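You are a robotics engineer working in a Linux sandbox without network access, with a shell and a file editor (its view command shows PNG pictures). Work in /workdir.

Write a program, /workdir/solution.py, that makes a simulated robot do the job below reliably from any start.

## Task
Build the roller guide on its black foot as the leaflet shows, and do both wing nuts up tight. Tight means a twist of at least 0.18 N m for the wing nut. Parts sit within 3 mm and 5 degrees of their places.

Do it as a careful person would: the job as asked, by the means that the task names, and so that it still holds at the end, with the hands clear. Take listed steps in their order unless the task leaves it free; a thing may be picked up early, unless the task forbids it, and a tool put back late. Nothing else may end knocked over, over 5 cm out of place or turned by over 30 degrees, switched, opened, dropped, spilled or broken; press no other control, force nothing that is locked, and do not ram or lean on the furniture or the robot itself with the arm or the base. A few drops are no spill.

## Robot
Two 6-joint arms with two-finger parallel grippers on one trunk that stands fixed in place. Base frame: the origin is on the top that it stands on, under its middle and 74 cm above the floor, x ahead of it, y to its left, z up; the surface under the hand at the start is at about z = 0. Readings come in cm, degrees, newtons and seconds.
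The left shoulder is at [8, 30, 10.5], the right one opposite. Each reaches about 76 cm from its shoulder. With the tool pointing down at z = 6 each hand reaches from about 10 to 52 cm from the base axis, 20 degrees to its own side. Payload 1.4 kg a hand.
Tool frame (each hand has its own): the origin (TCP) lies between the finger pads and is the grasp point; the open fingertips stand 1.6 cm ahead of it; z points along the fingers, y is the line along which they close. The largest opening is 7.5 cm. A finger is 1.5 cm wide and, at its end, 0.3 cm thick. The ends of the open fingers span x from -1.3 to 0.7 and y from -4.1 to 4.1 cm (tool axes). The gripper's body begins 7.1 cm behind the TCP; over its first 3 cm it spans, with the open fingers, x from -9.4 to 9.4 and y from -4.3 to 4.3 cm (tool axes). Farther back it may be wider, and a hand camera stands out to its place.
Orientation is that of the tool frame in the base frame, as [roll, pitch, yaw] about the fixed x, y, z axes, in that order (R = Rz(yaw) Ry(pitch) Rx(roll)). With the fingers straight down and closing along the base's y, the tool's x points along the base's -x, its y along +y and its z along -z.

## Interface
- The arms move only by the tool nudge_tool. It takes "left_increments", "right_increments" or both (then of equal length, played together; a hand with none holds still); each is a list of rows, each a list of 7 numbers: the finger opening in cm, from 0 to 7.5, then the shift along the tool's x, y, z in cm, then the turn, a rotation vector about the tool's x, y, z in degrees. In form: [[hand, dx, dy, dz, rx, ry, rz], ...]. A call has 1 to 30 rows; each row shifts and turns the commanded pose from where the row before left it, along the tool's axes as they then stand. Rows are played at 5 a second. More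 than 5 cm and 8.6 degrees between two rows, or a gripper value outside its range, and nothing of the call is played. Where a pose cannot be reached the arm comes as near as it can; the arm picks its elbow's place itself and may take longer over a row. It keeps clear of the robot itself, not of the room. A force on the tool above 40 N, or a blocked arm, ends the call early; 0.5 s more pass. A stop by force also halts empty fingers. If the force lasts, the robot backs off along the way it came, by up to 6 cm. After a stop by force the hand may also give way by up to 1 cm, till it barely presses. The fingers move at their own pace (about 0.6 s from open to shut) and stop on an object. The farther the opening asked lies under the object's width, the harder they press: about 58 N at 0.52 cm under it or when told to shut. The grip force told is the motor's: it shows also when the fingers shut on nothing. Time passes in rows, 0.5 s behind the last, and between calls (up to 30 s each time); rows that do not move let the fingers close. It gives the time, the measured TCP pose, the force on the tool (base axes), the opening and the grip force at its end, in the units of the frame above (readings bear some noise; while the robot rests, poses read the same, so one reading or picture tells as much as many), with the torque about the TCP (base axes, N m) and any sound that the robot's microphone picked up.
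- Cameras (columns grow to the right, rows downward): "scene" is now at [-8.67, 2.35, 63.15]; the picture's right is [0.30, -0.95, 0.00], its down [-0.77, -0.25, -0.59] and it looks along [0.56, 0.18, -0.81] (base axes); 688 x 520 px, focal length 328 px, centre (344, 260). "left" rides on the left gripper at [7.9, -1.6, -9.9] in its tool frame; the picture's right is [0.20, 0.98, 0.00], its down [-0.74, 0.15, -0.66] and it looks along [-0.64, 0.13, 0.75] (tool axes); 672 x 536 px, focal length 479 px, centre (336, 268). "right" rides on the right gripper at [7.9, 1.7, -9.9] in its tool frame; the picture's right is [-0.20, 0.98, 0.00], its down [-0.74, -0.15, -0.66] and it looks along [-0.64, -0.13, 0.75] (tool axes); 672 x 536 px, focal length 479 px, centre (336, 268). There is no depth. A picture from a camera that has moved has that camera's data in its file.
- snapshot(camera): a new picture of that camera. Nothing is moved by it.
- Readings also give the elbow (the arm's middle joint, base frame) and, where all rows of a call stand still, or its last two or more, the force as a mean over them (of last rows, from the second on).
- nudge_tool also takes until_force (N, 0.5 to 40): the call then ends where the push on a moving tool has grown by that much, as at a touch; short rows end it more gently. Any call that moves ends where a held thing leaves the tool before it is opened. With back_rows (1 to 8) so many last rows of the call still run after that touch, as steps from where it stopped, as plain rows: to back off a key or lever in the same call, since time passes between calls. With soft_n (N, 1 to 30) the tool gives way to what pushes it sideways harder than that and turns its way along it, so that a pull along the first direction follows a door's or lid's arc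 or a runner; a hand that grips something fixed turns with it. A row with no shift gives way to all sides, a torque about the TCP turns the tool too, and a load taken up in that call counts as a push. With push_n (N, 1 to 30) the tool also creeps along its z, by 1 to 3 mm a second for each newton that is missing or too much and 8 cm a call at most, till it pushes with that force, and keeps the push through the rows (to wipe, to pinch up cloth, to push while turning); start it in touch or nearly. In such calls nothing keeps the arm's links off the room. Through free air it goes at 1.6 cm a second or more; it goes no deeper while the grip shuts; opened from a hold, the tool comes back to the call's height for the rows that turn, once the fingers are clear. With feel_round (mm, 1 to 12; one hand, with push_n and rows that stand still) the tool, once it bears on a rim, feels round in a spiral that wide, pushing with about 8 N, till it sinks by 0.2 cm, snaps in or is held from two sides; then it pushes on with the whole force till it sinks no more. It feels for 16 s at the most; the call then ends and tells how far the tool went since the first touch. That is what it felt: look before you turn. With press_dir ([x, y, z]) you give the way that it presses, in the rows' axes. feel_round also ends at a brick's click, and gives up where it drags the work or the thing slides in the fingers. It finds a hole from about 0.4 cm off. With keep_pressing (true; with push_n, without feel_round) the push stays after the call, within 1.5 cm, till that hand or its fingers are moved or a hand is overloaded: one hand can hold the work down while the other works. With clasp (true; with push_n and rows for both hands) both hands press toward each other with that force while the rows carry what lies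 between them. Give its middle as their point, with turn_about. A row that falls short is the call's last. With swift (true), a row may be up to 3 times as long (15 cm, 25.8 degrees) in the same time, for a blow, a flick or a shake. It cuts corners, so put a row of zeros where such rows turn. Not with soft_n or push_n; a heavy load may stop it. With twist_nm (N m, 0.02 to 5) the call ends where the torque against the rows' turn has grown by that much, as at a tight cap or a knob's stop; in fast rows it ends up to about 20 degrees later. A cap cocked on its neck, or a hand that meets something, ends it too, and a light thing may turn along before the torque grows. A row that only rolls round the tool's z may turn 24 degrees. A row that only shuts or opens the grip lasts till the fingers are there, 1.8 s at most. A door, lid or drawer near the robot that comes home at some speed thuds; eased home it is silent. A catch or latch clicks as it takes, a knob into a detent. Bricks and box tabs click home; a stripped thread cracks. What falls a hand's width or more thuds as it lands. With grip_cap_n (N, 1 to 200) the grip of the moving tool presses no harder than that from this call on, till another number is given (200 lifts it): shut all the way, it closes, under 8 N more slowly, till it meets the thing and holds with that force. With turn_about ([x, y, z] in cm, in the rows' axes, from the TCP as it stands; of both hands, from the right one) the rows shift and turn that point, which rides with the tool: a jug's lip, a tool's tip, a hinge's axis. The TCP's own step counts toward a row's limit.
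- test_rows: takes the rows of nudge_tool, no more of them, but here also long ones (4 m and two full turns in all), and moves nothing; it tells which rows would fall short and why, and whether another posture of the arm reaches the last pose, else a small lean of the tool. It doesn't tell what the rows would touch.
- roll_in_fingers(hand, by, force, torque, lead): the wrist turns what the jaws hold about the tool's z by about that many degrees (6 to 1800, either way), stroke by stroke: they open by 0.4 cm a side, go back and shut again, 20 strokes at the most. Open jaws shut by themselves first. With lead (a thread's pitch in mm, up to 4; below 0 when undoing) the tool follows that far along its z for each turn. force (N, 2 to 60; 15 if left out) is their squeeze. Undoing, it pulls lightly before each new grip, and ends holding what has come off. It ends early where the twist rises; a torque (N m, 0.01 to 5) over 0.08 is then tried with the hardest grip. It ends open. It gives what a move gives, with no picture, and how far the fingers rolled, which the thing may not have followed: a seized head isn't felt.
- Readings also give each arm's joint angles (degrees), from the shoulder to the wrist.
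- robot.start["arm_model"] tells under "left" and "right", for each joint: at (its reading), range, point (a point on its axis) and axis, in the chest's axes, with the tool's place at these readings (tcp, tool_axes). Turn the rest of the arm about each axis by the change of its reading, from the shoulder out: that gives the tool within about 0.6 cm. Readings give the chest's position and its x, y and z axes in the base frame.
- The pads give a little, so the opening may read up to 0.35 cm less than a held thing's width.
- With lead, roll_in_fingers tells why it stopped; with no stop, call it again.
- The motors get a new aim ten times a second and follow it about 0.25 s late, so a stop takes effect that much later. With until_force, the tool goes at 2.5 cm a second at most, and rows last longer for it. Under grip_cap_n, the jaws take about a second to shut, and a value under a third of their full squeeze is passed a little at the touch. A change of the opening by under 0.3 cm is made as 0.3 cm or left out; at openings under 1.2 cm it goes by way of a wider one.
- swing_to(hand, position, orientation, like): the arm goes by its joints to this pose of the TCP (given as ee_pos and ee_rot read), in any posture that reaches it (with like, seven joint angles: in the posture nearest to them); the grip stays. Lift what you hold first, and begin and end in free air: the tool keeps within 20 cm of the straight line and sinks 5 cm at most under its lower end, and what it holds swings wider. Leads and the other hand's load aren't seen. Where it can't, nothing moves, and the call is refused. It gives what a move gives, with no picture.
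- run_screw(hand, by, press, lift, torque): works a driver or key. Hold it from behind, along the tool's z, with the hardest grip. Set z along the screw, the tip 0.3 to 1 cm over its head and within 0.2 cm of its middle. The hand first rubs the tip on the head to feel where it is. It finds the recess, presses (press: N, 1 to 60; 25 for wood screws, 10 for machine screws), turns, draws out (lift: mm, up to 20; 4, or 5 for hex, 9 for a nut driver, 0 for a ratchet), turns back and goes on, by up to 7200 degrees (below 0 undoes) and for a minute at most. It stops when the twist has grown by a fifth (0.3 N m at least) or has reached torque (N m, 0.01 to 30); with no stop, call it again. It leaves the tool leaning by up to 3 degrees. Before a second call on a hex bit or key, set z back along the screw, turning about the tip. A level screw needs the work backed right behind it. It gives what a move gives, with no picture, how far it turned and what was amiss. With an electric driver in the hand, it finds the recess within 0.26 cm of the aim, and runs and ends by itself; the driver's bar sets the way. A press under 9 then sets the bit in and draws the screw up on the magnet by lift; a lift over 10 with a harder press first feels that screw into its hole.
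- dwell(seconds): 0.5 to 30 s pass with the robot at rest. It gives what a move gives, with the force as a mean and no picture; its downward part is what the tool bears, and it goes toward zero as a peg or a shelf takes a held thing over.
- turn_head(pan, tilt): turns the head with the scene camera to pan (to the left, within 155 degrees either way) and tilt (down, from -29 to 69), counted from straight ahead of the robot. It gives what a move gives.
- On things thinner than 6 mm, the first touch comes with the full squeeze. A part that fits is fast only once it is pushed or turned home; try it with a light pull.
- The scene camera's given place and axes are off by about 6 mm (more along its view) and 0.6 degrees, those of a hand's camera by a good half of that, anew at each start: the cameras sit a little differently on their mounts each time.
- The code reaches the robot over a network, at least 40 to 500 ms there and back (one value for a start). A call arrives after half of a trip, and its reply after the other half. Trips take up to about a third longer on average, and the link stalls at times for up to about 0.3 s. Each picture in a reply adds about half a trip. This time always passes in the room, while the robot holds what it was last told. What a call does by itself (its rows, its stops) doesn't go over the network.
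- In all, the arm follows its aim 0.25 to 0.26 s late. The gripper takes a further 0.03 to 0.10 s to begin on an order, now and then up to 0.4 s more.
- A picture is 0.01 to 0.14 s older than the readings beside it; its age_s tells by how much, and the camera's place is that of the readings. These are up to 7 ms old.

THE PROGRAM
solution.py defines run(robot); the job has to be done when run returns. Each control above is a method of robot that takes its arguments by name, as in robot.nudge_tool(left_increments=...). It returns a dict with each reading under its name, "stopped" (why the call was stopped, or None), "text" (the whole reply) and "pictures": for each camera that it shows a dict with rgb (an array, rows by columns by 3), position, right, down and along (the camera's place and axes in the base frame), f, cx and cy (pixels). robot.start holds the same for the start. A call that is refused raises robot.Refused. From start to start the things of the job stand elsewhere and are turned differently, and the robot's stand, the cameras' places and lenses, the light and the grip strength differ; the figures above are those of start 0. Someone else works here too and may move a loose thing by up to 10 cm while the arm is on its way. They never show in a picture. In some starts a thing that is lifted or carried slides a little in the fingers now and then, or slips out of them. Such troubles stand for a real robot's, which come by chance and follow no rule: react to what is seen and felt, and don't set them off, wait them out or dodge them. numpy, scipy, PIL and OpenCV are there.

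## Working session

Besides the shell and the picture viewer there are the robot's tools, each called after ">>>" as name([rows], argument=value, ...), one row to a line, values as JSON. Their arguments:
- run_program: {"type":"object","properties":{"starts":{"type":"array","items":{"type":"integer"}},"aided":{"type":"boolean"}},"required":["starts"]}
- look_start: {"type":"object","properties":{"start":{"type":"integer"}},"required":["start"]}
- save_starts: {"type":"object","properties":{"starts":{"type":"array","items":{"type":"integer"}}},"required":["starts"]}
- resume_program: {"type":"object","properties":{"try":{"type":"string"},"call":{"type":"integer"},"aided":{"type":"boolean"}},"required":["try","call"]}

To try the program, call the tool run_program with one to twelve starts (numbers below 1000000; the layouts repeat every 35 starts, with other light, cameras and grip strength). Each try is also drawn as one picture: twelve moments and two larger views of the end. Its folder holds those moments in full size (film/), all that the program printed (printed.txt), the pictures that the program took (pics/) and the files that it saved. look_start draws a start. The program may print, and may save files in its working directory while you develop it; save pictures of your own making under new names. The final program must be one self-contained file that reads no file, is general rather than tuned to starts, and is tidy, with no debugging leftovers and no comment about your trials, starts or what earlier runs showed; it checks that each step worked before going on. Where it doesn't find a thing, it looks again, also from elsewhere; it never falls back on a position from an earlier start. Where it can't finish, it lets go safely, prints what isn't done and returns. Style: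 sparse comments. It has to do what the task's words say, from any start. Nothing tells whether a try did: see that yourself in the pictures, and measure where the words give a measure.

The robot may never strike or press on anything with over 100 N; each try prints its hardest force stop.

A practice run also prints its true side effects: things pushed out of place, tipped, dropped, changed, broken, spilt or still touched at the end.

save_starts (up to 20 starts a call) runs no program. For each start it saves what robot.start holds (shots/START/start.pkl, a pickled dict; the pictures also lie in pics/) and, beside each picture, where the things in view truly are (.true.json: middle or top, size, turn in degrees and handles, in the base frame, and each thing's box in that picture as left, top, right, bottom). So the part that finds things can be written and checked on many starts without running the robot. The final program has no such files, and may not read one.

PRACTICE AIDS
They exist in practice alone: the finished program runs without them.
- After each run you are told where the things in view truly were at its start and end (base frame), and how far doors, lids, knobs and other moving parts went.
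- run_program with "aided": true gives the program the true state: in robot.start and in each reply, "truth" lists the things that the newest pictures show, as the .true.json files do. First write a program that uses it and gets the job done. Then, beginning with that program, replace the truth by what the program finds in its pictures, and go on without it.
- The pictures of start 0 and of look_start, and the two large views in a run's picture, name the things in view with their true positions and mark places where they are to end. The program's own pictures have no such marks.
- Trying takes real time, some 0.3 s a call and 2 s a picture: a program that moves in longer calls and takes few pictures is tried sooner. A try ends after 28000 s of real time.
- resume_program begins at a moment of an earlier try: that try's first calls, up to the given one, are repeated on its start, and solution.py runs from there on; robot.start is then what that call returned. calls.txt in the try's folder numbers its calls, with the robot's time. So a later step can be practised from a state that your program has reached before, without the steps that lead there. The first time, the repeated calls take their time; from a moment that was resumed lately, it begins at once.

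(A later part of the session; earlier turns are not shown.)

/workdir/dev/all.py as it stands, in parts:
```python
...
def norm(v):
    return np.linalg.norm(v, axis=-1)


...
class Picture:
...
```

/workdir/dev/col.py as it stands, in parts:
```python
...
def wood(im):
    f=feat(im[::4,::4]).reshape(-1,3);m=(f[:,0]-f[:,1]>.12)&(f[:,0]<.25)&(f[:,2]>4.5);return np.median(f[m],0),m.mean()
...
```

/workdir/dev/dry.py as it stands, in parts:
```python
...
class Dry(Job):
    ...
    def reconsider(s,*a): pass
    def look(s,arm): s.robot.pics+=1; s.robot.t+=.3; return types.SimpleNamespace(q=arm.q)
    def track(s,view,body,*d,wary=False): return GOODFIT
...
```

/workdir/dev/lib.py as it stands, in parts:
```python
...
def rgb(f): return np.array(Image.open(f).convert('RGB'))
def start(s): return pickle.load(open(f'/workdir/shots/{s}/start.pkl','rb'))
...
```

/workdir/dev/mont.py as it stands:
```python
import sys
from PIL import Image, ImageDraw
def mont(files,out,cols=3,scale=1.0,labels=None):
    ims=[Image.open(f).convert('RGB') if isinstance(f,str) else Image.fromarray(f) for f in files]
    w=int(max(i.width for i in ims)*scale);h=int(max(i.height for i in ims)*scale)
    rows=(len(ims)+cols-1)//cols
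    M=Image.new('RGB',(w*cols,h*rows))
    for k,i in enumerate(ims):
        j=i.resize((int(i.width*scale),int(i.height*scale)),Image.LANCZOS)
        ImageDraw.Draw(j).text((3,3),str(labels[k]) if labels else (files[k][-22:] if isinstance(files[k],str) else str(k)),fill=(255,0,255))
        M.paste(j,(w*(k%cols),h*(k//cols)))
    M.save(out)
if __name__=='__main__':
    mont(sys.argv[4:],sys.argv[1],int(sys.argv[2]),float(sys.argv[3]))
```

```bash
cd /workdir/dev; export OMP_NUM_THREADS=1; cat > t97.py <<'EOF'
"""light of the saved starts: extremes for each camera"""
from lib import *
S=[s for s in list(range(1000,1120))+[108,109,16,23] if glob.glob(f'/workdir/shots/{s}')]
F={}
for s in S:
    st=start(s)
    for c,d in st['pictures'].items():
        p=Picture(d); g=p.rgb.mean(2); hi=g-cv2.GaussianBlur(g,(0,0),1.0)
        sl=np.hypot(*(norm(x) for x in p.slopes)); b=cv2.GaussianBlur(p.rgb,(0,0),2.5); sb=np.hypot(*(norm(cv2.Sobel(b,-1,dx,1-dx,ksize=1,scale=.5)) for dx in(1,0)))
        k=sb>np.percentile(sb,99)
        F[s,c]=[*p.wood,(p.rgb[...,0]>252).mean(),np.median(np.abs(hi))/np.exp(p.wood[2])*200,np.percentile(sl[k]/sb[k],90)]
pickle.dump(F,open('/tmp/light.pkl','wb'))
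for c in('scene','left','right'):
    for i,n in enumerate(('red','blue','light','clip','noise','sharp')):
        o=sorted(S,key=lambda s:F[s,c][i]); f=lambda x:' '.join('%d:%.2f'%(s,F[s,c][i]) for s in x)
        print(c,n,'med %.2f'%F[o[len(o)//2],c][i],'|',f(o[:3]) if n not in('clip','noise') else '','|',f(o[-3:]))
EOF
python t97.py; cd ..; sed -i 's/return types.SimpleNamespace(q=arm.q)/return types.SimpleNamespace(q=arm.q,measure=lambda *a:GOODFIT)/' dev/dry.py; timeout 300 python dev/dry.py 3 2>&1 | tail -1 | cut -c1-250
```

```text
scene red med 0.08 | 1028:0.01 1035:0.02 1009:0.02 | 1071:0.14 1062:0.14 1081:0.20
scene blue med -0.16 | 1081:-0.24 1061:-0.23 1096:-0.22 | 1082:-0.09 1094:-0.08 1063:-0.07
scene light med 5.17 | 1096:4.98 1055:4.99 1022:5.00 | 1088:5.33 1061:5.33 108:5.48
scene clip med 0.00 |  | 1081:0.06 1061:0.12 108:0.50
scene noise med 0.89 |  | 1001:1.77 1104:1.82 1083:1.83
scene sharp med 2.88 | 1061:2.61 1060:2.61 1007:2.63 | 1069:3.17 1085:3.24 1016:3.25
left red med 0.08 | 1096:-0.02 1103:-0.01 1022:0.01 | 1053:0.14 1012:0.16 1055:0.19
left blue med -0.15 | 1055:-0.24 1077:-0.24 1053:-0.23 | 1082:-0.09 1063:-0.08 1012:-0.07
left light med 5.24 | 1012:4.56 1043:4.92 1106:4.92 | 1046:5.46 16:5.49 1061:5.51
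left clip med 0.00 |  | 1046:0.44 16:0.46 1061:0.48
left noise med 0.70 |  | 1096:1.48 1089:1.50 1043:1.89
left sharp med 2.62 | 1091:2.06 1056:2.09 1007:2.11 | 1092:3.11 1115:3.12 1042:3.15
right red med 0.08 | 1009:0.01 16:0.02 1011:0.02 | 1027:0.15 1069:0.15 1079:0.16
right blue med -0.16 | 1059:-0.25 1027:-0.22 1017:-0.22 | 1063:-0.09 1094:-0.08 1082:-0.07
right light med 5.19 | 1077:4.97 1084:4.98 1055:4.98 | 1103:5.33 1065:5.33 1019:5.36
right clip med 0.00 |  | 1119:0.01 1071:0.01 1117:0.04
right noise med 0.63 |  | 1015:1.33 1093:1.41 1114:1.50
right sharp med 2.57 | 1060:2.02 1098:2.05 1032:2.10 | 1096:3.04 1029:3.06 1027:3.14
3 | done | 22s sim 1209 calls 475 pics 174 asks 0 relays 0 | slide [15.4  9. ] [19.435 10.311] 0.00 left cost 0.3 tilt 0 
```

```bash
cd /workdir && cp -r dev/src dev/src_v11 && cp solution.py dev/final_v11.py && cat dev/build.sh dev/final.sh && wc -l dev/src/* && ls
```

```text
#!/bin/bash
# build.sh [extra.py ...]: development build with the harness
cd /workdir; cat dev/src/*.py dev/debug.py "$@" dev/harness.py > solution.py; python -m py_compile solution.py
#!/bin/bash
# final.sh: the tidy solution.py, without the lines marked #D
cd /workdir; cat dev/src/*.py | grep -v '#D$' | sed -e :a -e '/^\n*$/{$d;N;ba' -e '}' > solution.py; python -m py_compile solution.py
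   121 dev/src/a_base.py
   158 dev/src/b_shapes.py
   324 dev/src/c_belief.py
   118 dev/src/d_arm.py
   132 dev/src/e_motion.py
    77 dev/src/f_view.py
   126 dev/src/g_space.py
   221 dev/src/h_spot.py
   166 dev/src/i_plan.py
   391 dev/src/j_bench.py
   712 dev/src/k_job.py
  2546 total
__pycache__
dev
pics
runs
shots
solution.py
start0
v
v.png
```

```bash
cd /workdir && dev/build.sh && cat dev/src/a_base.py dev/src/b_shapes.py dev/src/c_belief.py
```

```text
"""Builds the roller guide on its foot and tightens both wing nuts.

Lengths are in cm and angles in radians. Poses are 4 x 4 matrices in the base frame. One Kalman
filter holds the arms' kinematic errors, the hand cameras' mounts and the pose of every thing; it
is fed by fitting the things' outlines to the hand cameras' pictures.
"""
import itertools
from collections import namedtuple

import cv2
import numpy as np
from scipy.spatial import ConvexHull, KDTree
from scipy.spatial.transform import Rotation

DEG = np.pi / 180
X, Y, Z = np.eye(3)


class Setback(Exception):
    """A step did not work and may be tried again."""


class Lost(Setback):
    """A thing is not where it was thought to be."""


# ---------------------------------------------------------------- poses

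def turn(vector):
    vector = np.asarray(vector, float)
    return Rotation.from_rotvec(vector.reshape(-1, 3)).as_matrix().reshape(vector.shape + (3,))


def turn_vector(R):
    return Rotation.from_matrix(R.reshape(-1, 3, 3)).as_rotvec().reshape(R.shape[:-1])


def frame(place=(0, 0, 0), R=np.eye(3)):
    place = np.asarray(place, float)
    T = np.zeros(np.broadcast_shapes(place.shape[:-1], R.shape[:-2]) + (4, 4))
    T[..., :3, :3], T[..., :3, 3], T[..., 3, 3] = R, place, 1
    return T


def hinge(axis, angle):
    """Pose that turns about coordinate axis 0, 1 or 2."""
    i, j = (axis + 1) % 3, (axis + 2) % 3
    T = np.zeros(np.shape(angle) + (4, 4)) + np.eye(4)
    T[..., i, i] = T[..., j, j] = np.cos(angle)
    T[..., j, i], T[..., i, j] = np.sin(angle), -np.sin(angle)
    return T


def inverse(T):
    R = np.swapaxes(T[..., :3, :3], -1, -2)
    return frame(-(R @ T[..., :3, 3:])[..., 0], R)


def small(d):
    """Pose of a six-vector: shift, then rotation vector."""
    return frame(d[..., :3], turn(d[..., 3:]))


def gap(A, B):
    """The six-vector d with A = B @ small(d)."""
    D = inverse(B) @ A
    return np.concatenate([D[..., :3, 3], turn_vector(D[..., :3, :3])], -1)


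def apply(T, points):
    return points @ np.swapaxes(T[..., :3, :3], -1, -2) + T[..., None, :3, 3]


def standing(x, y, z=0.0, yaw=0.0):
    return frame((x, y, z)) @ hinge(2, yaw)


def raised(T, height):
    return frame(np.multiply.outer(height, Z)) @ T


def heading(T):
    return np.arctan2(T[..., 1, 0], T[..., 0, 0])


def tool_yaw(T):
    """The yaw of a tool with level jaws, as pointing takes it."""
    return np.arctan2(-T[..., 0, 1], T[..., 1, 1])


def tool_pitch(T):
    """How far the fingers of a tool with level jaws are swung from straight down."""
    return np.arctan2(-T[..., 2, 0], -T[..., 2, 2])


def nearest_twin(T, like):
    """Of a pose and the one turned by half a turn, the one more like another."""
    return T if T[:3, 0] @ like[:3, 0] > 0 else T @ hinge(2, np.pi)


def lean(T):
    return np.arccos(np.clip(T[..., 2, 2], -1, 1))


def pointing(yaw, pitch):
    """Tool orientation with level jaws, the fingers swung from straight down toward yaw."""
    return hinge(2, yaw) @ hinge(1, np.pi - np.asarray(pitch))


def wrap(angle, period=2 * np.pi):
    return (angle + period / 2) % period - period / 2


def norm(v):
    return np.linalg.norm(v, axis=-1)


def unit(v):
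    return v / np.maximum(norm(v), 1e-9)[..., None]


# ---------------------------------------------------------------- shapes

class Solid:
    """A convex solid."""

    def __init__(self, *corners):
        self.corners = np.vstack(corners).astype(float)
        self.hull = ConvexHull(self.corners)
        self.planes = np.unique(self.hull.equations.round(5), axis=0)

    def distance(self, points):
        return (points @ self.planes[:, :3].T + self.planes[:, 3]).max(-1)

    def hides(self, points, eye, grow=-0.04):
        """Whether the solid lies between the eye and each point."""
        at_eye = self.planes[:, :3] @ eye + self.planes[:, 3] - grow
        rate = (points - eye) @ self.planes[:, :3].T
        crossing = -at_eye / np.where(np.abs(rate) < 1e-9, 1e-9, rate)
        enter = np.where(rate < 0, crossing, 0).max(1)
        return enter < np.where(rate >= 0, crossing, 1).min(1).clip(max=1)

    def edges(self):
        """Each edge as its two ends and the normals of its two faces."""
        hull = self.hull
        for face, others in enumerate(hull.neighbors):
            for k, other in enumerate(others):
                normals = hull.equations[[face, other], :3]
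                if other > face and normals[0] @ normals[1] < 0.9999:
                    yield (*self.corners[np.delete(hull.simplices[face], k)], *normals)

    def skin(self, spacing):
        """Points spread over the surface."""
        points = []
        for a, b, c in self.corners[self.hull.simplices]:
            n = int(max(norm(b - a), norm(c - a), norm(c - b)) / spacing * 1.5) + 1
            u, v = np.array([(i, j) for i in range(n + 1) for j in range(n + 1 - i)]).T / n
            points.append(a + np.outer(u, b - a) + np.outer(v, c - a))
        points = np.vstack(points)
        return points[np.unique((points / spacing).round(), axis=0, return_index=True)[1]]


def circle(radius, z, x=0.0, y=0.0, sides=32):
    a = np.arange(sides) * 2 * np.pi / sides
    return np.c_[x + radius * np.cos(a), y + radius * np.sin(a), np.full(sides, z)]


def rod(radius, low, high, x=0.0, y=0.0, chamfer=0.0, sides=32):
    rings = [(radius, low + chamfer), (radius, high - chamfer)]
    if chamfer:
        rings += [(radius - chamfer, low), (radius - chamfer, high)]
    return Solid(*(circle(r, z, x, y, sides) for r, z in rings))


def slab(length, width, low, high, corner=0.3):
    ring = circle(corner, 0, sides=16) @ turn(np.pi / 16 * Z) / np.cos(np.pi / 16)
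    ring += np.sign(ring) * (length / 2 - corner, width / 2 - corner, 0)
    return Solid(ring + low * Z, ring + high * Z)


def box(xs, ys, zs):
    return Solid(list(itertools.product(xs, ys, zs)))


class Shape:
    """Convex solids plus rims, each as (circle, 1, -1 or 0 as it faces up, down or outward)."""

    def __init__(self, solids, rims=(), step=0.25, spacing=0.4):
        self.solids = solids
        self.corners = np.vstack([s.corners for s in solids])
        self.middle = (self.corners.min(0) + self.corners.max(0)) / 2
        self.radius = norm(self.corners - self.middle).max()
        self.skin = np.vstack([s.skin(spacing) for s in solids])
        pieces = [(*edge, 0) for s in solids for edge in s.edges()]
        for ring, side in rims:
            for a, b in zip(ring, np.roll(ring, -1, 0)):
                out = unit(np.cross(b - a, Z))
                pieces.append((a, b, side * Z, out, 1) if side else (a, b, out, np.sign(a[2] - self.middle[2]) * Z, 1))
        rows = []
        for a, b, n, m, rim in pieces:
            count = int(norm(b - a) / step) + 1
            rows += [np.r_[a + (b - a) * (i + 0.5) / count, (b - a) / count, n, m, rim]
                     for i in range(count)]
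        rows = np.array(rows)
        self.points, self.spans, self.left, self.right = np.split(rows[:, :12], 4, 1)
        self.rim = rows[:, 12] > 0
        self.sharp = ((self.left * self.right).sum(1) < 0.5) & ~self.rim

    def outline(self, eye):
        """The edges seen from an eye: points, spans, outward directions, how plain, and which are borders."""
        sight = unit(eye - self.points)
        left, right = (sight * self.left).sum(1), (sight * self.right).sum(1)
        border = (left * right < 0) & ~self.rim
        shown = border | (self.sharp & (left > 0) & (right > 0)) | (self.rim & (left > 0.2))
        for solid in self.solids:
            shown[shown] = ~solid.hides(self.points[shown], eye)
        outward = np.where(self.rim[:, None], -self.right, self.left + self.right)
        plain = np.where(border | self.rim, 1.0, 0.4)
        return self.points[shown], self.spans[shown], outward[shown], plain[shown], border[shown]


def tube(radius, height, chamfer, bands=()):
    return Shape([rod(radius, 0, height, chamfer=chamfer, sides=40)], [(circle(radius, z), 0) for z in bands])


def wing(side):
    profile = [(0.7, 0.02), (0.48, 0.88), (0.91, 1.61), (1.36, 1.68), (1.6, 1.45), (1.41, 0.65)]
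    return Solid([(side * x, y, z) for x, z in profile for y in (-0.15, 0.15)])


def leaflet(depth):
    """The leaflet's corners, from the middle of its lower edge, and their copies that far behind."""
    return [(x + back, y, z) for x, z in ((0, 0), (15.3, 26.4)) for y in (-21.4, 21.4) for back in (0, depth)]


def finger(side, opening):
    """A finger's solids, from sections: z, the back and front x, the inner y and the outer ones."""
    sections = [(1.45, -0.48, 0.57, 0.01, 0.25, 0.28), (0.55, -1.38, 0.57, 0.01, 0.05, 0.45),
                (-1.25, -2.95, 0.58, 0.09, 0.1, 0.76), (-4.68, -5.83, 0.59, 0.3, 1.2, 2.19),
                (-5.6, -8.8, 0.6, 0.3, 2.7, 2.6), (-7.1, -8.8, 0.6, 0.3, 2.7, 2.6)]
    rings = [[(x, side * (opening / 2 + y), z) for x, y in
              ((back, inner), (front, inner), (back, outer_back), (front, outer_front))]
             for z, back, front, inner, outer_back, outer_front in sections]
    return [Solid(a, b) for a, b in zip(rings, rings[1:])]


OPEN = 7.5
FOOT_TOP, STUD_TOP = 1.6, 6.7
SOCKETS, STUDS = (-3.6, 0.0, 3.6), (-6.3, 6.3)
STAND_HOLES, BOARD_PEGS, TRAY_PEGS = (-4.5, 0.0, 4.5), (-5.0, 0.0, 5.0), (-2.5, 2.5)

SHAPES = {
    "foot": Shape(
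        [slab(18, 8, 0, FOOT_TOP, 0.5)]
        + [rod(0.3, FOOT_TOP - 0.2, STUD_TOP, x, chamfer=0.1, sides=20) for x in STUDS],
        [(circle(r, FOOT_TOP, x, sides=24), 1) for x in SOCKETS for r in (0.44, 0.75)]
        + [(circle(0.35, FOOT_TOP, x, y, 12), 1) for x in (-7.9, 7.9) for y in (-2.9, 2.9)], 0.4),
    "axle": tube(0.4, 5.4, 0.1),
    "washer": tube(1.192, 0.3, 0.05),
    "bush": tube(0.7, 2.8, 0.08),
    "roller": tube(1.6, 2.6, 0.075, (0.3, 2.3)),
    "spacer": tube(0.65, 3.2, 0.04),
    "rail": Shape(
        [slab(14.8, 3.8, 0, 0.3), slab(14.4, 3.0, 0.1, 1.2, 0.6)],
        [(circle(0.45, 1.2, x, sides=20), 1) for x in SOCKETS]
        + [(circle(0.35, 1.2, x, sides=20), 1) for x in STUDS], 0.4),
    "nut": Shape([Solid(circle(0.72, 0), circle(0.58, 0.9)), wing(1), wing(-1)],
                 [(circle(0.33, 0.9, sides=20), 1)], 0.15, 0.3),
    "stand": Shape([slab(14, 4.4, 0, 2.2, 0.4)], step=0.5, spacing=0.7),
    "board": Shape([slab(15, 12, 0, 0.8)] + [rod(0.75, 0.6, 1.7, x, -3, sides=16) for x in BOARD_PEGS]
                   + [rod(0.28, 0.6, 1.8, x, 3, sides=12) for x in BOARD_PEGS], step=0.5, spacing=0.7),
    "tray": Shape([slab(10, 4.4, 0, 0.8)] + [rod(0.22, 0.6, 1.8, x, sides=12) for x in TRAY_PEGS],
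                  step=0.5, spacing=0.7),
    "leaflet": Shape([Solid(leaflet(0.2))], step=1.0, spacing=1.2),
    "jaws": Shape(finger(-1, OPEN)[:3] + finger(1, OPEN)[:3], step=0.1),
}
FINGERS = {side: finger(side, 0) for side in (-1, 1)}


# ---------------------------------------------------------------- estimation

class Belief:
    """Mean and covariance of all that is estimated."""

    def __init__(self):
        self.mean, self.cov, self.spare = np.zeros(0), np.zeros((0, 0)), []

    def add(self, sigmas):
        n = len(self.mean)
        self.mean = np.pad(self.mean, (0, len(sigmas)))
        self.cov = np.pad(self.cov, (0, len(sigmas)))
        part = slice(n, len(self.mean))
        self.loosen(part, sigmas)
        return part

    def loosen(self, part, sigmas):
        self.cov[part, part] += np.diag(np.square(sigmas))

    def fade(self, part, kept, sigmas):
        """Keep a share of a part and make up the rest with fresh noise."""
        kept = np.ones(len(sigmas)) * kept
        self.mean[part] *= kept
        self.cov[part] *= kept[:, None]
        self.cov[:, part] *= kept
        self.loosen(part, np.sqrt(1 - kept ** 2) * sigmas)

    def linearised(self, pose_of):
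        """A pose that depends on the state, and its derivative."""
        n = len(self.mean)
        poses = pose_of(self.mean + np.vstack([np.zeros(n), 1e-5 * np.eye(n)]))
        return poses[0], gap(poses[1:], poses[0]).T / 1e-5

    def spread(self, pose_of):
        pose, H = self.linearised(pose_of)
        return pose, H @ self.cov @ H.T

    def update(self, pose_of, fit):
        prior = self.mean
        for _ in range(3):
            pose, H = self.linearised(pose_of)
            PH = self.cov @ H.T
            gain = PH @ np.linalg.inv(np.eye(6) + fit.information @ H @ PH)
            miss = H @ (self.mean - prior) - gap(pose, fit.pose)
            self.mean = prior + gain @ (fit.pull + fit.information @ miss)
        self.cov = self.cov - gain @ fit.information @ PH.T
        self.cov = (self.cov + self.cov.T) / 2

    def redefine(self, part, pose_of):
        """Let a part stand for the error of another pose; gives that pose."""
        pose, H = self.linearised(pose_of)
        G = np.eye(len(self.mean))
        G[part] = H
        self.cov = G @ self.cov @ G.T
        self.mean[part] = 0
        return pose


class Body:
    """A thing with its pose in the frame of its holder: the table (None), an arm or another thing."""

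    def __init__(self, belief, kind, pose, sigmas, holder=None, trust=0.0):
        self.belief, self.kind, self.trust = belief, kind, trust
        self.failures, self.turned, self.tight, self.tested = 0, 0.0, False, False
        self.width = self.seat = None
        self.part = belief.spare.pop() if belief.spare else belief.add(np.zeros(6))
        self.reset(pose, sigmas, holder)

    @property
    def shape(self):
        return SHAPES[self.kind]

    def local(self, state=None):
        state = self.belief.mean if state is None else state
        return self.origin @ small(state[..., self.part])

    def pose(self, state=None):
        return self.holder.pose(state) @ self.local(state) if self.holder else self.local(state)

    def middle(self):
        return apply(self.pose(), self.shape.middle[None])[0]

    def distance(self, point):
        return norm(apply(self.pose(), self.shape.skin) - point).min()

    def reframe(self, change):
        """Describe the same thing in another frame in which it looks alike."""
        self.origin = self.belief.redefine(self.part, lambda state: self.local(state) @ change)

    def reset(self, pose, sigmas, holder=None):
        self.origin, self.holder = pose, holder
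        self.belief.fade(self.part, 0, np.zeros(6))
        self.loosen(sigmas)

    def noise(self, sigmas):
        """The covariance of shifts and turns that are told in the holder's axes, one by one or as rows."""
        local = self.local()
        pivot = frame(PAD if isinstance(self.holder, Kinematics) else local[:3, 3])
        rows = np.diag(sigmas) if np.ndim(sigmas) == 1 else sigmas
        root = gap(pivot @ small(1e-3 * rows) @ inverse(pivot) @ local, local) / 1e-3
        return root.T @ root

    def loosen(self, sigmas):
        self.belief.cov[self.part, self.part] += self.noise(sigmas)


def slack(across, up=0.01, tilt=0.1, yaw=0.0):
    """Uncertainty of a standing thing, with the angles in degrees."""
    return np.array([across, across, up, tilt * DEG, tilt * DEG, yaw * DEG])


# ---------------------------------------------------------------- pictures

SEARCH_TOLERANCES = (7.0, 3.5, 1.8)


def sample(image, pixels):
    flat = np.asarray(pixels, np.float32).reshape(len(pixels), -1, 2)
    values = cv2.remap(image, flat, None, cv2.INTER_LINEAR, borderMode=cv2.BORDER_REPLICATE)
    return values.reshape(pixels.shape[:-1] + image.shape[2:])


class Picture:
    def __init__(self, data):
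        axes = np.array([data["right"], data["down"], data["along"]]).T
        self.pose = frame(data["position"], turn(turn_vector(axes)))
        self.focal, self.centre = data["f"], np.array([data["cx"], data["cy"]]) - 0.5
        self.rgb = np.asarray(data["rgb"], np.float32)[..., :3]
        self.size = np.array(self.rgb.shape[1::-1])
        smooth = cv2.GaussianBlur(self.rgb, (0, 0), 0.8)
        self.slopes = [cv2.Sobel(smooth, -1, dx, 1 - dx, ksize=1, scale=0.5) for dx in (1, 0)]
        level = cv2.GaussianBlur(smooth.mean(2), (0, 0), 3)
        self.faint = 1.0 + 0.008 * level
        log = np.log(smooth + 6)
        self.colour = np.dstack([log[..., 0] - log[..., 1], log[..., 2] - log[..., 1], log[..., 1]])
        self.wood = self.wood_colour(smooth.max(2) < 250)
        burnt = smooth[..., 0] >= 250
        self.colour[burnt, 0] = np.maximum(self.colour[burnt, 0], self.wood[0])
        self.edge_maps, self.tints = {}, {}

    def wood_colour(self, unburnt):
        """Log colour (red and blue over green, and green) of the table in this light."""
        pixels = np.mgrid[:self.size[0]:4, :self.size[1]:4].reshape(2, -1).T
        colours, unburnt = (image[pixels[:, 1], pixels[:, 0]] for image in (self.colour, unburnt))
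        red, blue, light = colours.T
        woody = (red - blue > 0.1) & (red < 0.22) & (blue > -0.3) & (light > 4.3)
        near = norm(self.on_plane(pixels, 0) - (25, 0, 0)) < 40
        for chosen in (woody & near, woody):
            if chosen.sum() > 300:
                hued = chosen & unburnt if (chosen & unburnt).sum() > 60 else chosen
                return np.r_[np.median(colours[hued, :2], 0), np.median(light[chosen])]
        return np.array([0.08, -0.15, 5.1])

    def tint(self, name):
        """How well each pixel has a colour, from 0 to 1."""
        if name in self.tints:
            return self.tints[name]
        red, blue, light = np.moveaxis(self.colour - self.wood, -1, 0)
        margins = {"orange": lambda: np.minimum(red - 0.19, -blue - 0.05),
                   "gold": lambda: np.minimum(-blue - 0.13, 0.27 - red),
                   "blue": lambda: blue - red - 0.5,
                   "black": lambda: np.minimum(0.5 - blue + red, np.minimum(-light - 0.3, blue) / 2),
                   "grey": lambda: np.minimum(0.55 - blue + red, np.minimum(0.16 - red, blue + 0.18))}
        return self.tints.setdefault(name, np.clip(0.5 + 10 * margins[name](), 0, 1).astype(np.float32))

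    def edge_map(self, tolerance):
        """Nearness to an edge, for eight directions of its normal."""
        if tolerance not in self.edge_maps:
            gx, gy = self.slopes
            xx, yy, xy = (gx * gx).sum(2), (gy * gy).sum(2), (gx * gy).sum(2)
            strength = np.sqrt(np.hypot(xx - yy, 2 * xy)) / self.faint
            angle = np.arctan2(2 * xy, xx - yy) / 2
            u, v = np.meshgrid(*map(np.arange, self.size))
            here, step = np.dstack([u, v]), np.dstack([np.cos(angle), np.sin(angle)])
            crest = (strength > 1.2) & (strength >= np.maximum(sample(strength, here + step),
                                                               sample(strength, here - step)))
            maps = []
            for k in range(8):
                edges = crest & (np.abs(wrap(angle - k * np.pi / 8, np.pi)) < 0.3)
                maps.append(cv2.distanceTransform((~edges).astype(np.uint8), cv2.DIST_L2, 3))
            for t in SEARCH_TOLERANCES:
                near = np.exp(-np.square(np.minimum(maps, 50) / t))
                self.edge_maps[t] = near - 0.5 * near.mean(0)
        return self.edge_maps[tolerance]

    def on_plane(self, pixels, height):
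        """Where rays meet a level plane, going by the camera's given pose."""
        rays = self.rays(pixels) @ self.pose[:3, :3].T
        return self.pose[:3, 3] + rays * (height - self.pose[2, 3]) / np.minimum(rays[..., 2:], -0.01)

    def project(self, points):
        """Pixels of points in the camera's frame."""
        return self.centre + self.focal * points[..., :2] / np.maximum(points[..., 2:], 0.5)

    def rays(self, pixels):
        flat = (np.asarray(pixels) - self.centre) / self.focal
        return np.concatenate([flat, np.ones_like(flat[..., :1])], -1)

    def inside(self, pixels, margin=3):
        return np.all((pixels > margin) & (pixels < self.size - 1 - margin), -1)

    def contrast(self, pixels, normals):
        """Strength of an edge across each normal, 1 being just noticeable."""
        gx, gy = (sample(slope, pixels) for slope in self.slopes)
        nx, ny = normals[..., :1], normals[..., 1:]
        across, along = norm(gx * nx + gy * ny), norm(gy * nx - gx * ny)
        return np.maximum(across - 0.8 * along, 0) / sample(self.faint, pixels)

    def find_edges(self, outline, reach, tint=None):
        """Distance along each normal to the likeliest edge, and its strength. At a border the tint should end."""
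        steps, normals = np.arange(-reach - 1, reach + 1.01, 0.5), outline.normals[:, None]
        lines = outline.pixels[:, None] + normals * steps[:, None]
        strength = sum(self.contrast(lines + k * normals[..., ::-1] * (1, -1), normals) for k in (-1, 0, 1)) / 3
        a, b, c = strength[:, :-2], strength[:, 1:-1], strength[:, 2:]
        merit = np.sqrt(b) * np.exp(-(steps[1:-1] / reach) ** 2) * (b > a) * (b >= c)
        if tint is not None:
            drop = sample(tint, lines - 2 * normals) - sample(tint, lines + 2 * normals)
            merit *= 1 + 4 * outline.border[:, None] * drop[:, 1:-1].clip(0)
        best = np.arange(len(lines)), merit.argmax(1)
        a, b, c = a[best], b[best], c[best]
        distance = steps[1:-1][best[1]] + 0.25 * (a - c) / np.minimum(a - 2 * b + c, -1e-6)
        return distance.clip(-reach - 1, reach + 1), b * (merit[best] > 0)


class Outline:
    """What the camera can see of a shape at a pose in the camera's frame."""

    def __init__(self, picture, shape, pose, screens):
        self.picture = picture
        points, spans, outward, plain, border = shape.outline(inverse(pose)[:3, 3])
        seen = apply(pose, points)
        pixels = picture.project(seen)
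        along = picture.project(apply(pose, points + 0.01 * spans)) - pixels
        weights = 100 * norm(along) * plain
        shown = picture.inside(pixels) & (seen[:, 2] > 2)
        for solid, to_solid in screens:
            shown[shown] = ~solid.hides(apply(to_solid, seen[shown]), to_solid[:3, 3], 0.03)
        self.share = weights[shown].sum() / max(weights.sum(), 1e-9)
        normals = unit(along)[:, ::-1] * (1, -1)
        out = picture.project(apply(pose, points + 0.01 * outward)) - pixels
        normals *= np.where((normals * out).sum(1) < 0, -1, 1)[:, None]
        self.points, self.spans, self.pixels = points[shown], spans[shown], pixels[shown]
        self.normals, self.weights, self.border = normals[shown], weights[shown], border[shown]
        self.length = self.weights.sum()

    def offsets(self, poses):
        moved = self.picture.project(apply(poses, self.points)) - self.pixels
        return (moved * self.normals).sum(-1)

    def agreement(self):
        distance, strength = self.picture.find_edges(self, 2.0)
        hit = np.exp(-(distance / 1.6) ** 2) * np.clip(strength - 0.3, 0, 1)
        return hit @ self.weights / self.length


def search(picture, shape, expected, cov, tint, rng, count=4000):
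    """The likeliest poses, with their merits, among those that a covariance allows."""
    outline = Outline(picture, shape, expected, [])
    if outline.length < 30:
        return []
    chosen = np.searchsorted(np.cumsum(outline.weights), (np.arange(64) + 0.5) / 64 * outline.length)
    points, spans = outline.points[chosen], outline.spans[chosen]
    inner = shape.skin[rng.integers(len(shape.skin), size=16)]
    values, vectors = np.linalg.eigh(cov)
    root = vectors * np.sqrt(values.clip(0))
    J = outline.offsets(expected @ small(1e-3 * root.T)).T[chosen] / 1e-3
    _, motions, basis = np.linalg.svd(J / 8, full_matrices=False)
    root = root @ basis.T
    tries = 1.4 * rng.standard_normal((count, 6)) * (motions > 1)
    for tolerance in SEARCH_TOLERANCES:
        poses = expected @ small(tries @ root.T)
        pixels = picture.project(apply(poses, points))
        along = picture.project(apply(poses, points + spans)) - pixels
        bins = np.round(np.arctan2(along[..., 0], -along[..., 1]) / np.pi * 8).astype(int) % 8
        u, v = np.moveaxis(pixels.round().clip(0, picture.size - 1).astype(int), -1, 0)
        edges = np.where(picture.inside(pixels), picture.edge_map(tolerance)[bins, v, u], 0.2).mean(1)
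        colour = sample(tint, picture.project(apply(poses, inner))).mean(1)
        merits = edges * (0.3 + np.minimum(colour, 0.7)) - 0.004 * (tries ** 2).sum(1)
        order = np.argsort(-merits)
        best = []
        while len(order) and len(best) < 16:
            best.append(order[0])
            order = order[norm((tries[order] - tries[order[0]]) * motions) > tolerance]
        jitter = np.minimum(0.6 * tolerance / (motions + 1e-6), 0.7) * (motions > 0.5)
        tries = np.repeat(tries[best], count // 64, 0)
        tries += jitter * rng.standard_normal(tries.shape)
    return [(merits[i], poses[i]) for i in best[:3]]


class Fit:
    """A shape's pose in the camera's frame, drawn from a guess toward the picture's edges."""

    def __init__(self, picture, shape, expected, cov, screens, guess=None, tint=None, reaches=(5, 3, 2)):
        shift = np.zeros(6) if guess is None else gap(guess, expected)
        self.pose, self.score, self.length, self.share, self.surprise = expected, 0.0, 0.0, 0.0, 0.0
        steps = small(1e-4 * np.eye(6))
        for reach in reaches:
            pose = expected @ small(shift)
            outline = Outline(picture, shape, pose, screens)
            if outline.length < 30:
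                return
            distance, strength = picture.find_edges(outline, reach, tint)
            trust = outline.weights * np.clip(strength / 2 - 0.25, 0, 1)
            trust *= min(1 / 6, 120 / outline.length) / max(0.7, reach / 4) ** 2
            # A seventh unknown lets the whole outline swell, as blur and glare make it do.
            J = np.c_[outline.offsets(pose @ steps).T / 1e-4, np.ones(len(trust))]
            wanted = distance + J[:, :6] @ shift
            wide = np.diag(np.full(7, 0.3 ** 2))
            wide[:6, :6] = cov
            answer = np.r_[shift, 0]
            for scale in (reach / 1.5, reach / 2.5, reach / 3.5):
                weights = trust / (1 + ((wanted - J @ answer) / scale) ** 2)
                info = J.T @ (J * weights[:, None])
                answer = wide @ np.linalg.solve(np.eye(7) + info @ wide, J.T @ (weights * wanted))
            shift = answer[:6]
        self.pose = expected @ small(shift)
        self.information = info[:6, :6] - np.outer(info[6, :6], info[6, :6]) / (info[6, 6] + 0.3 ** -2)
        self.pull = J[:, :6].T @ (weights * (wanted - J @ answer))
        self.surprise = np.sqrt(max(shift @ self.pull, 0))
        outline = Outline(picture, shape, self.pose, screens)
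        self.length, self.share = outline.length, outline.share
        self.score = outline.agreement() if outline.length >= 30 else 0.0
```

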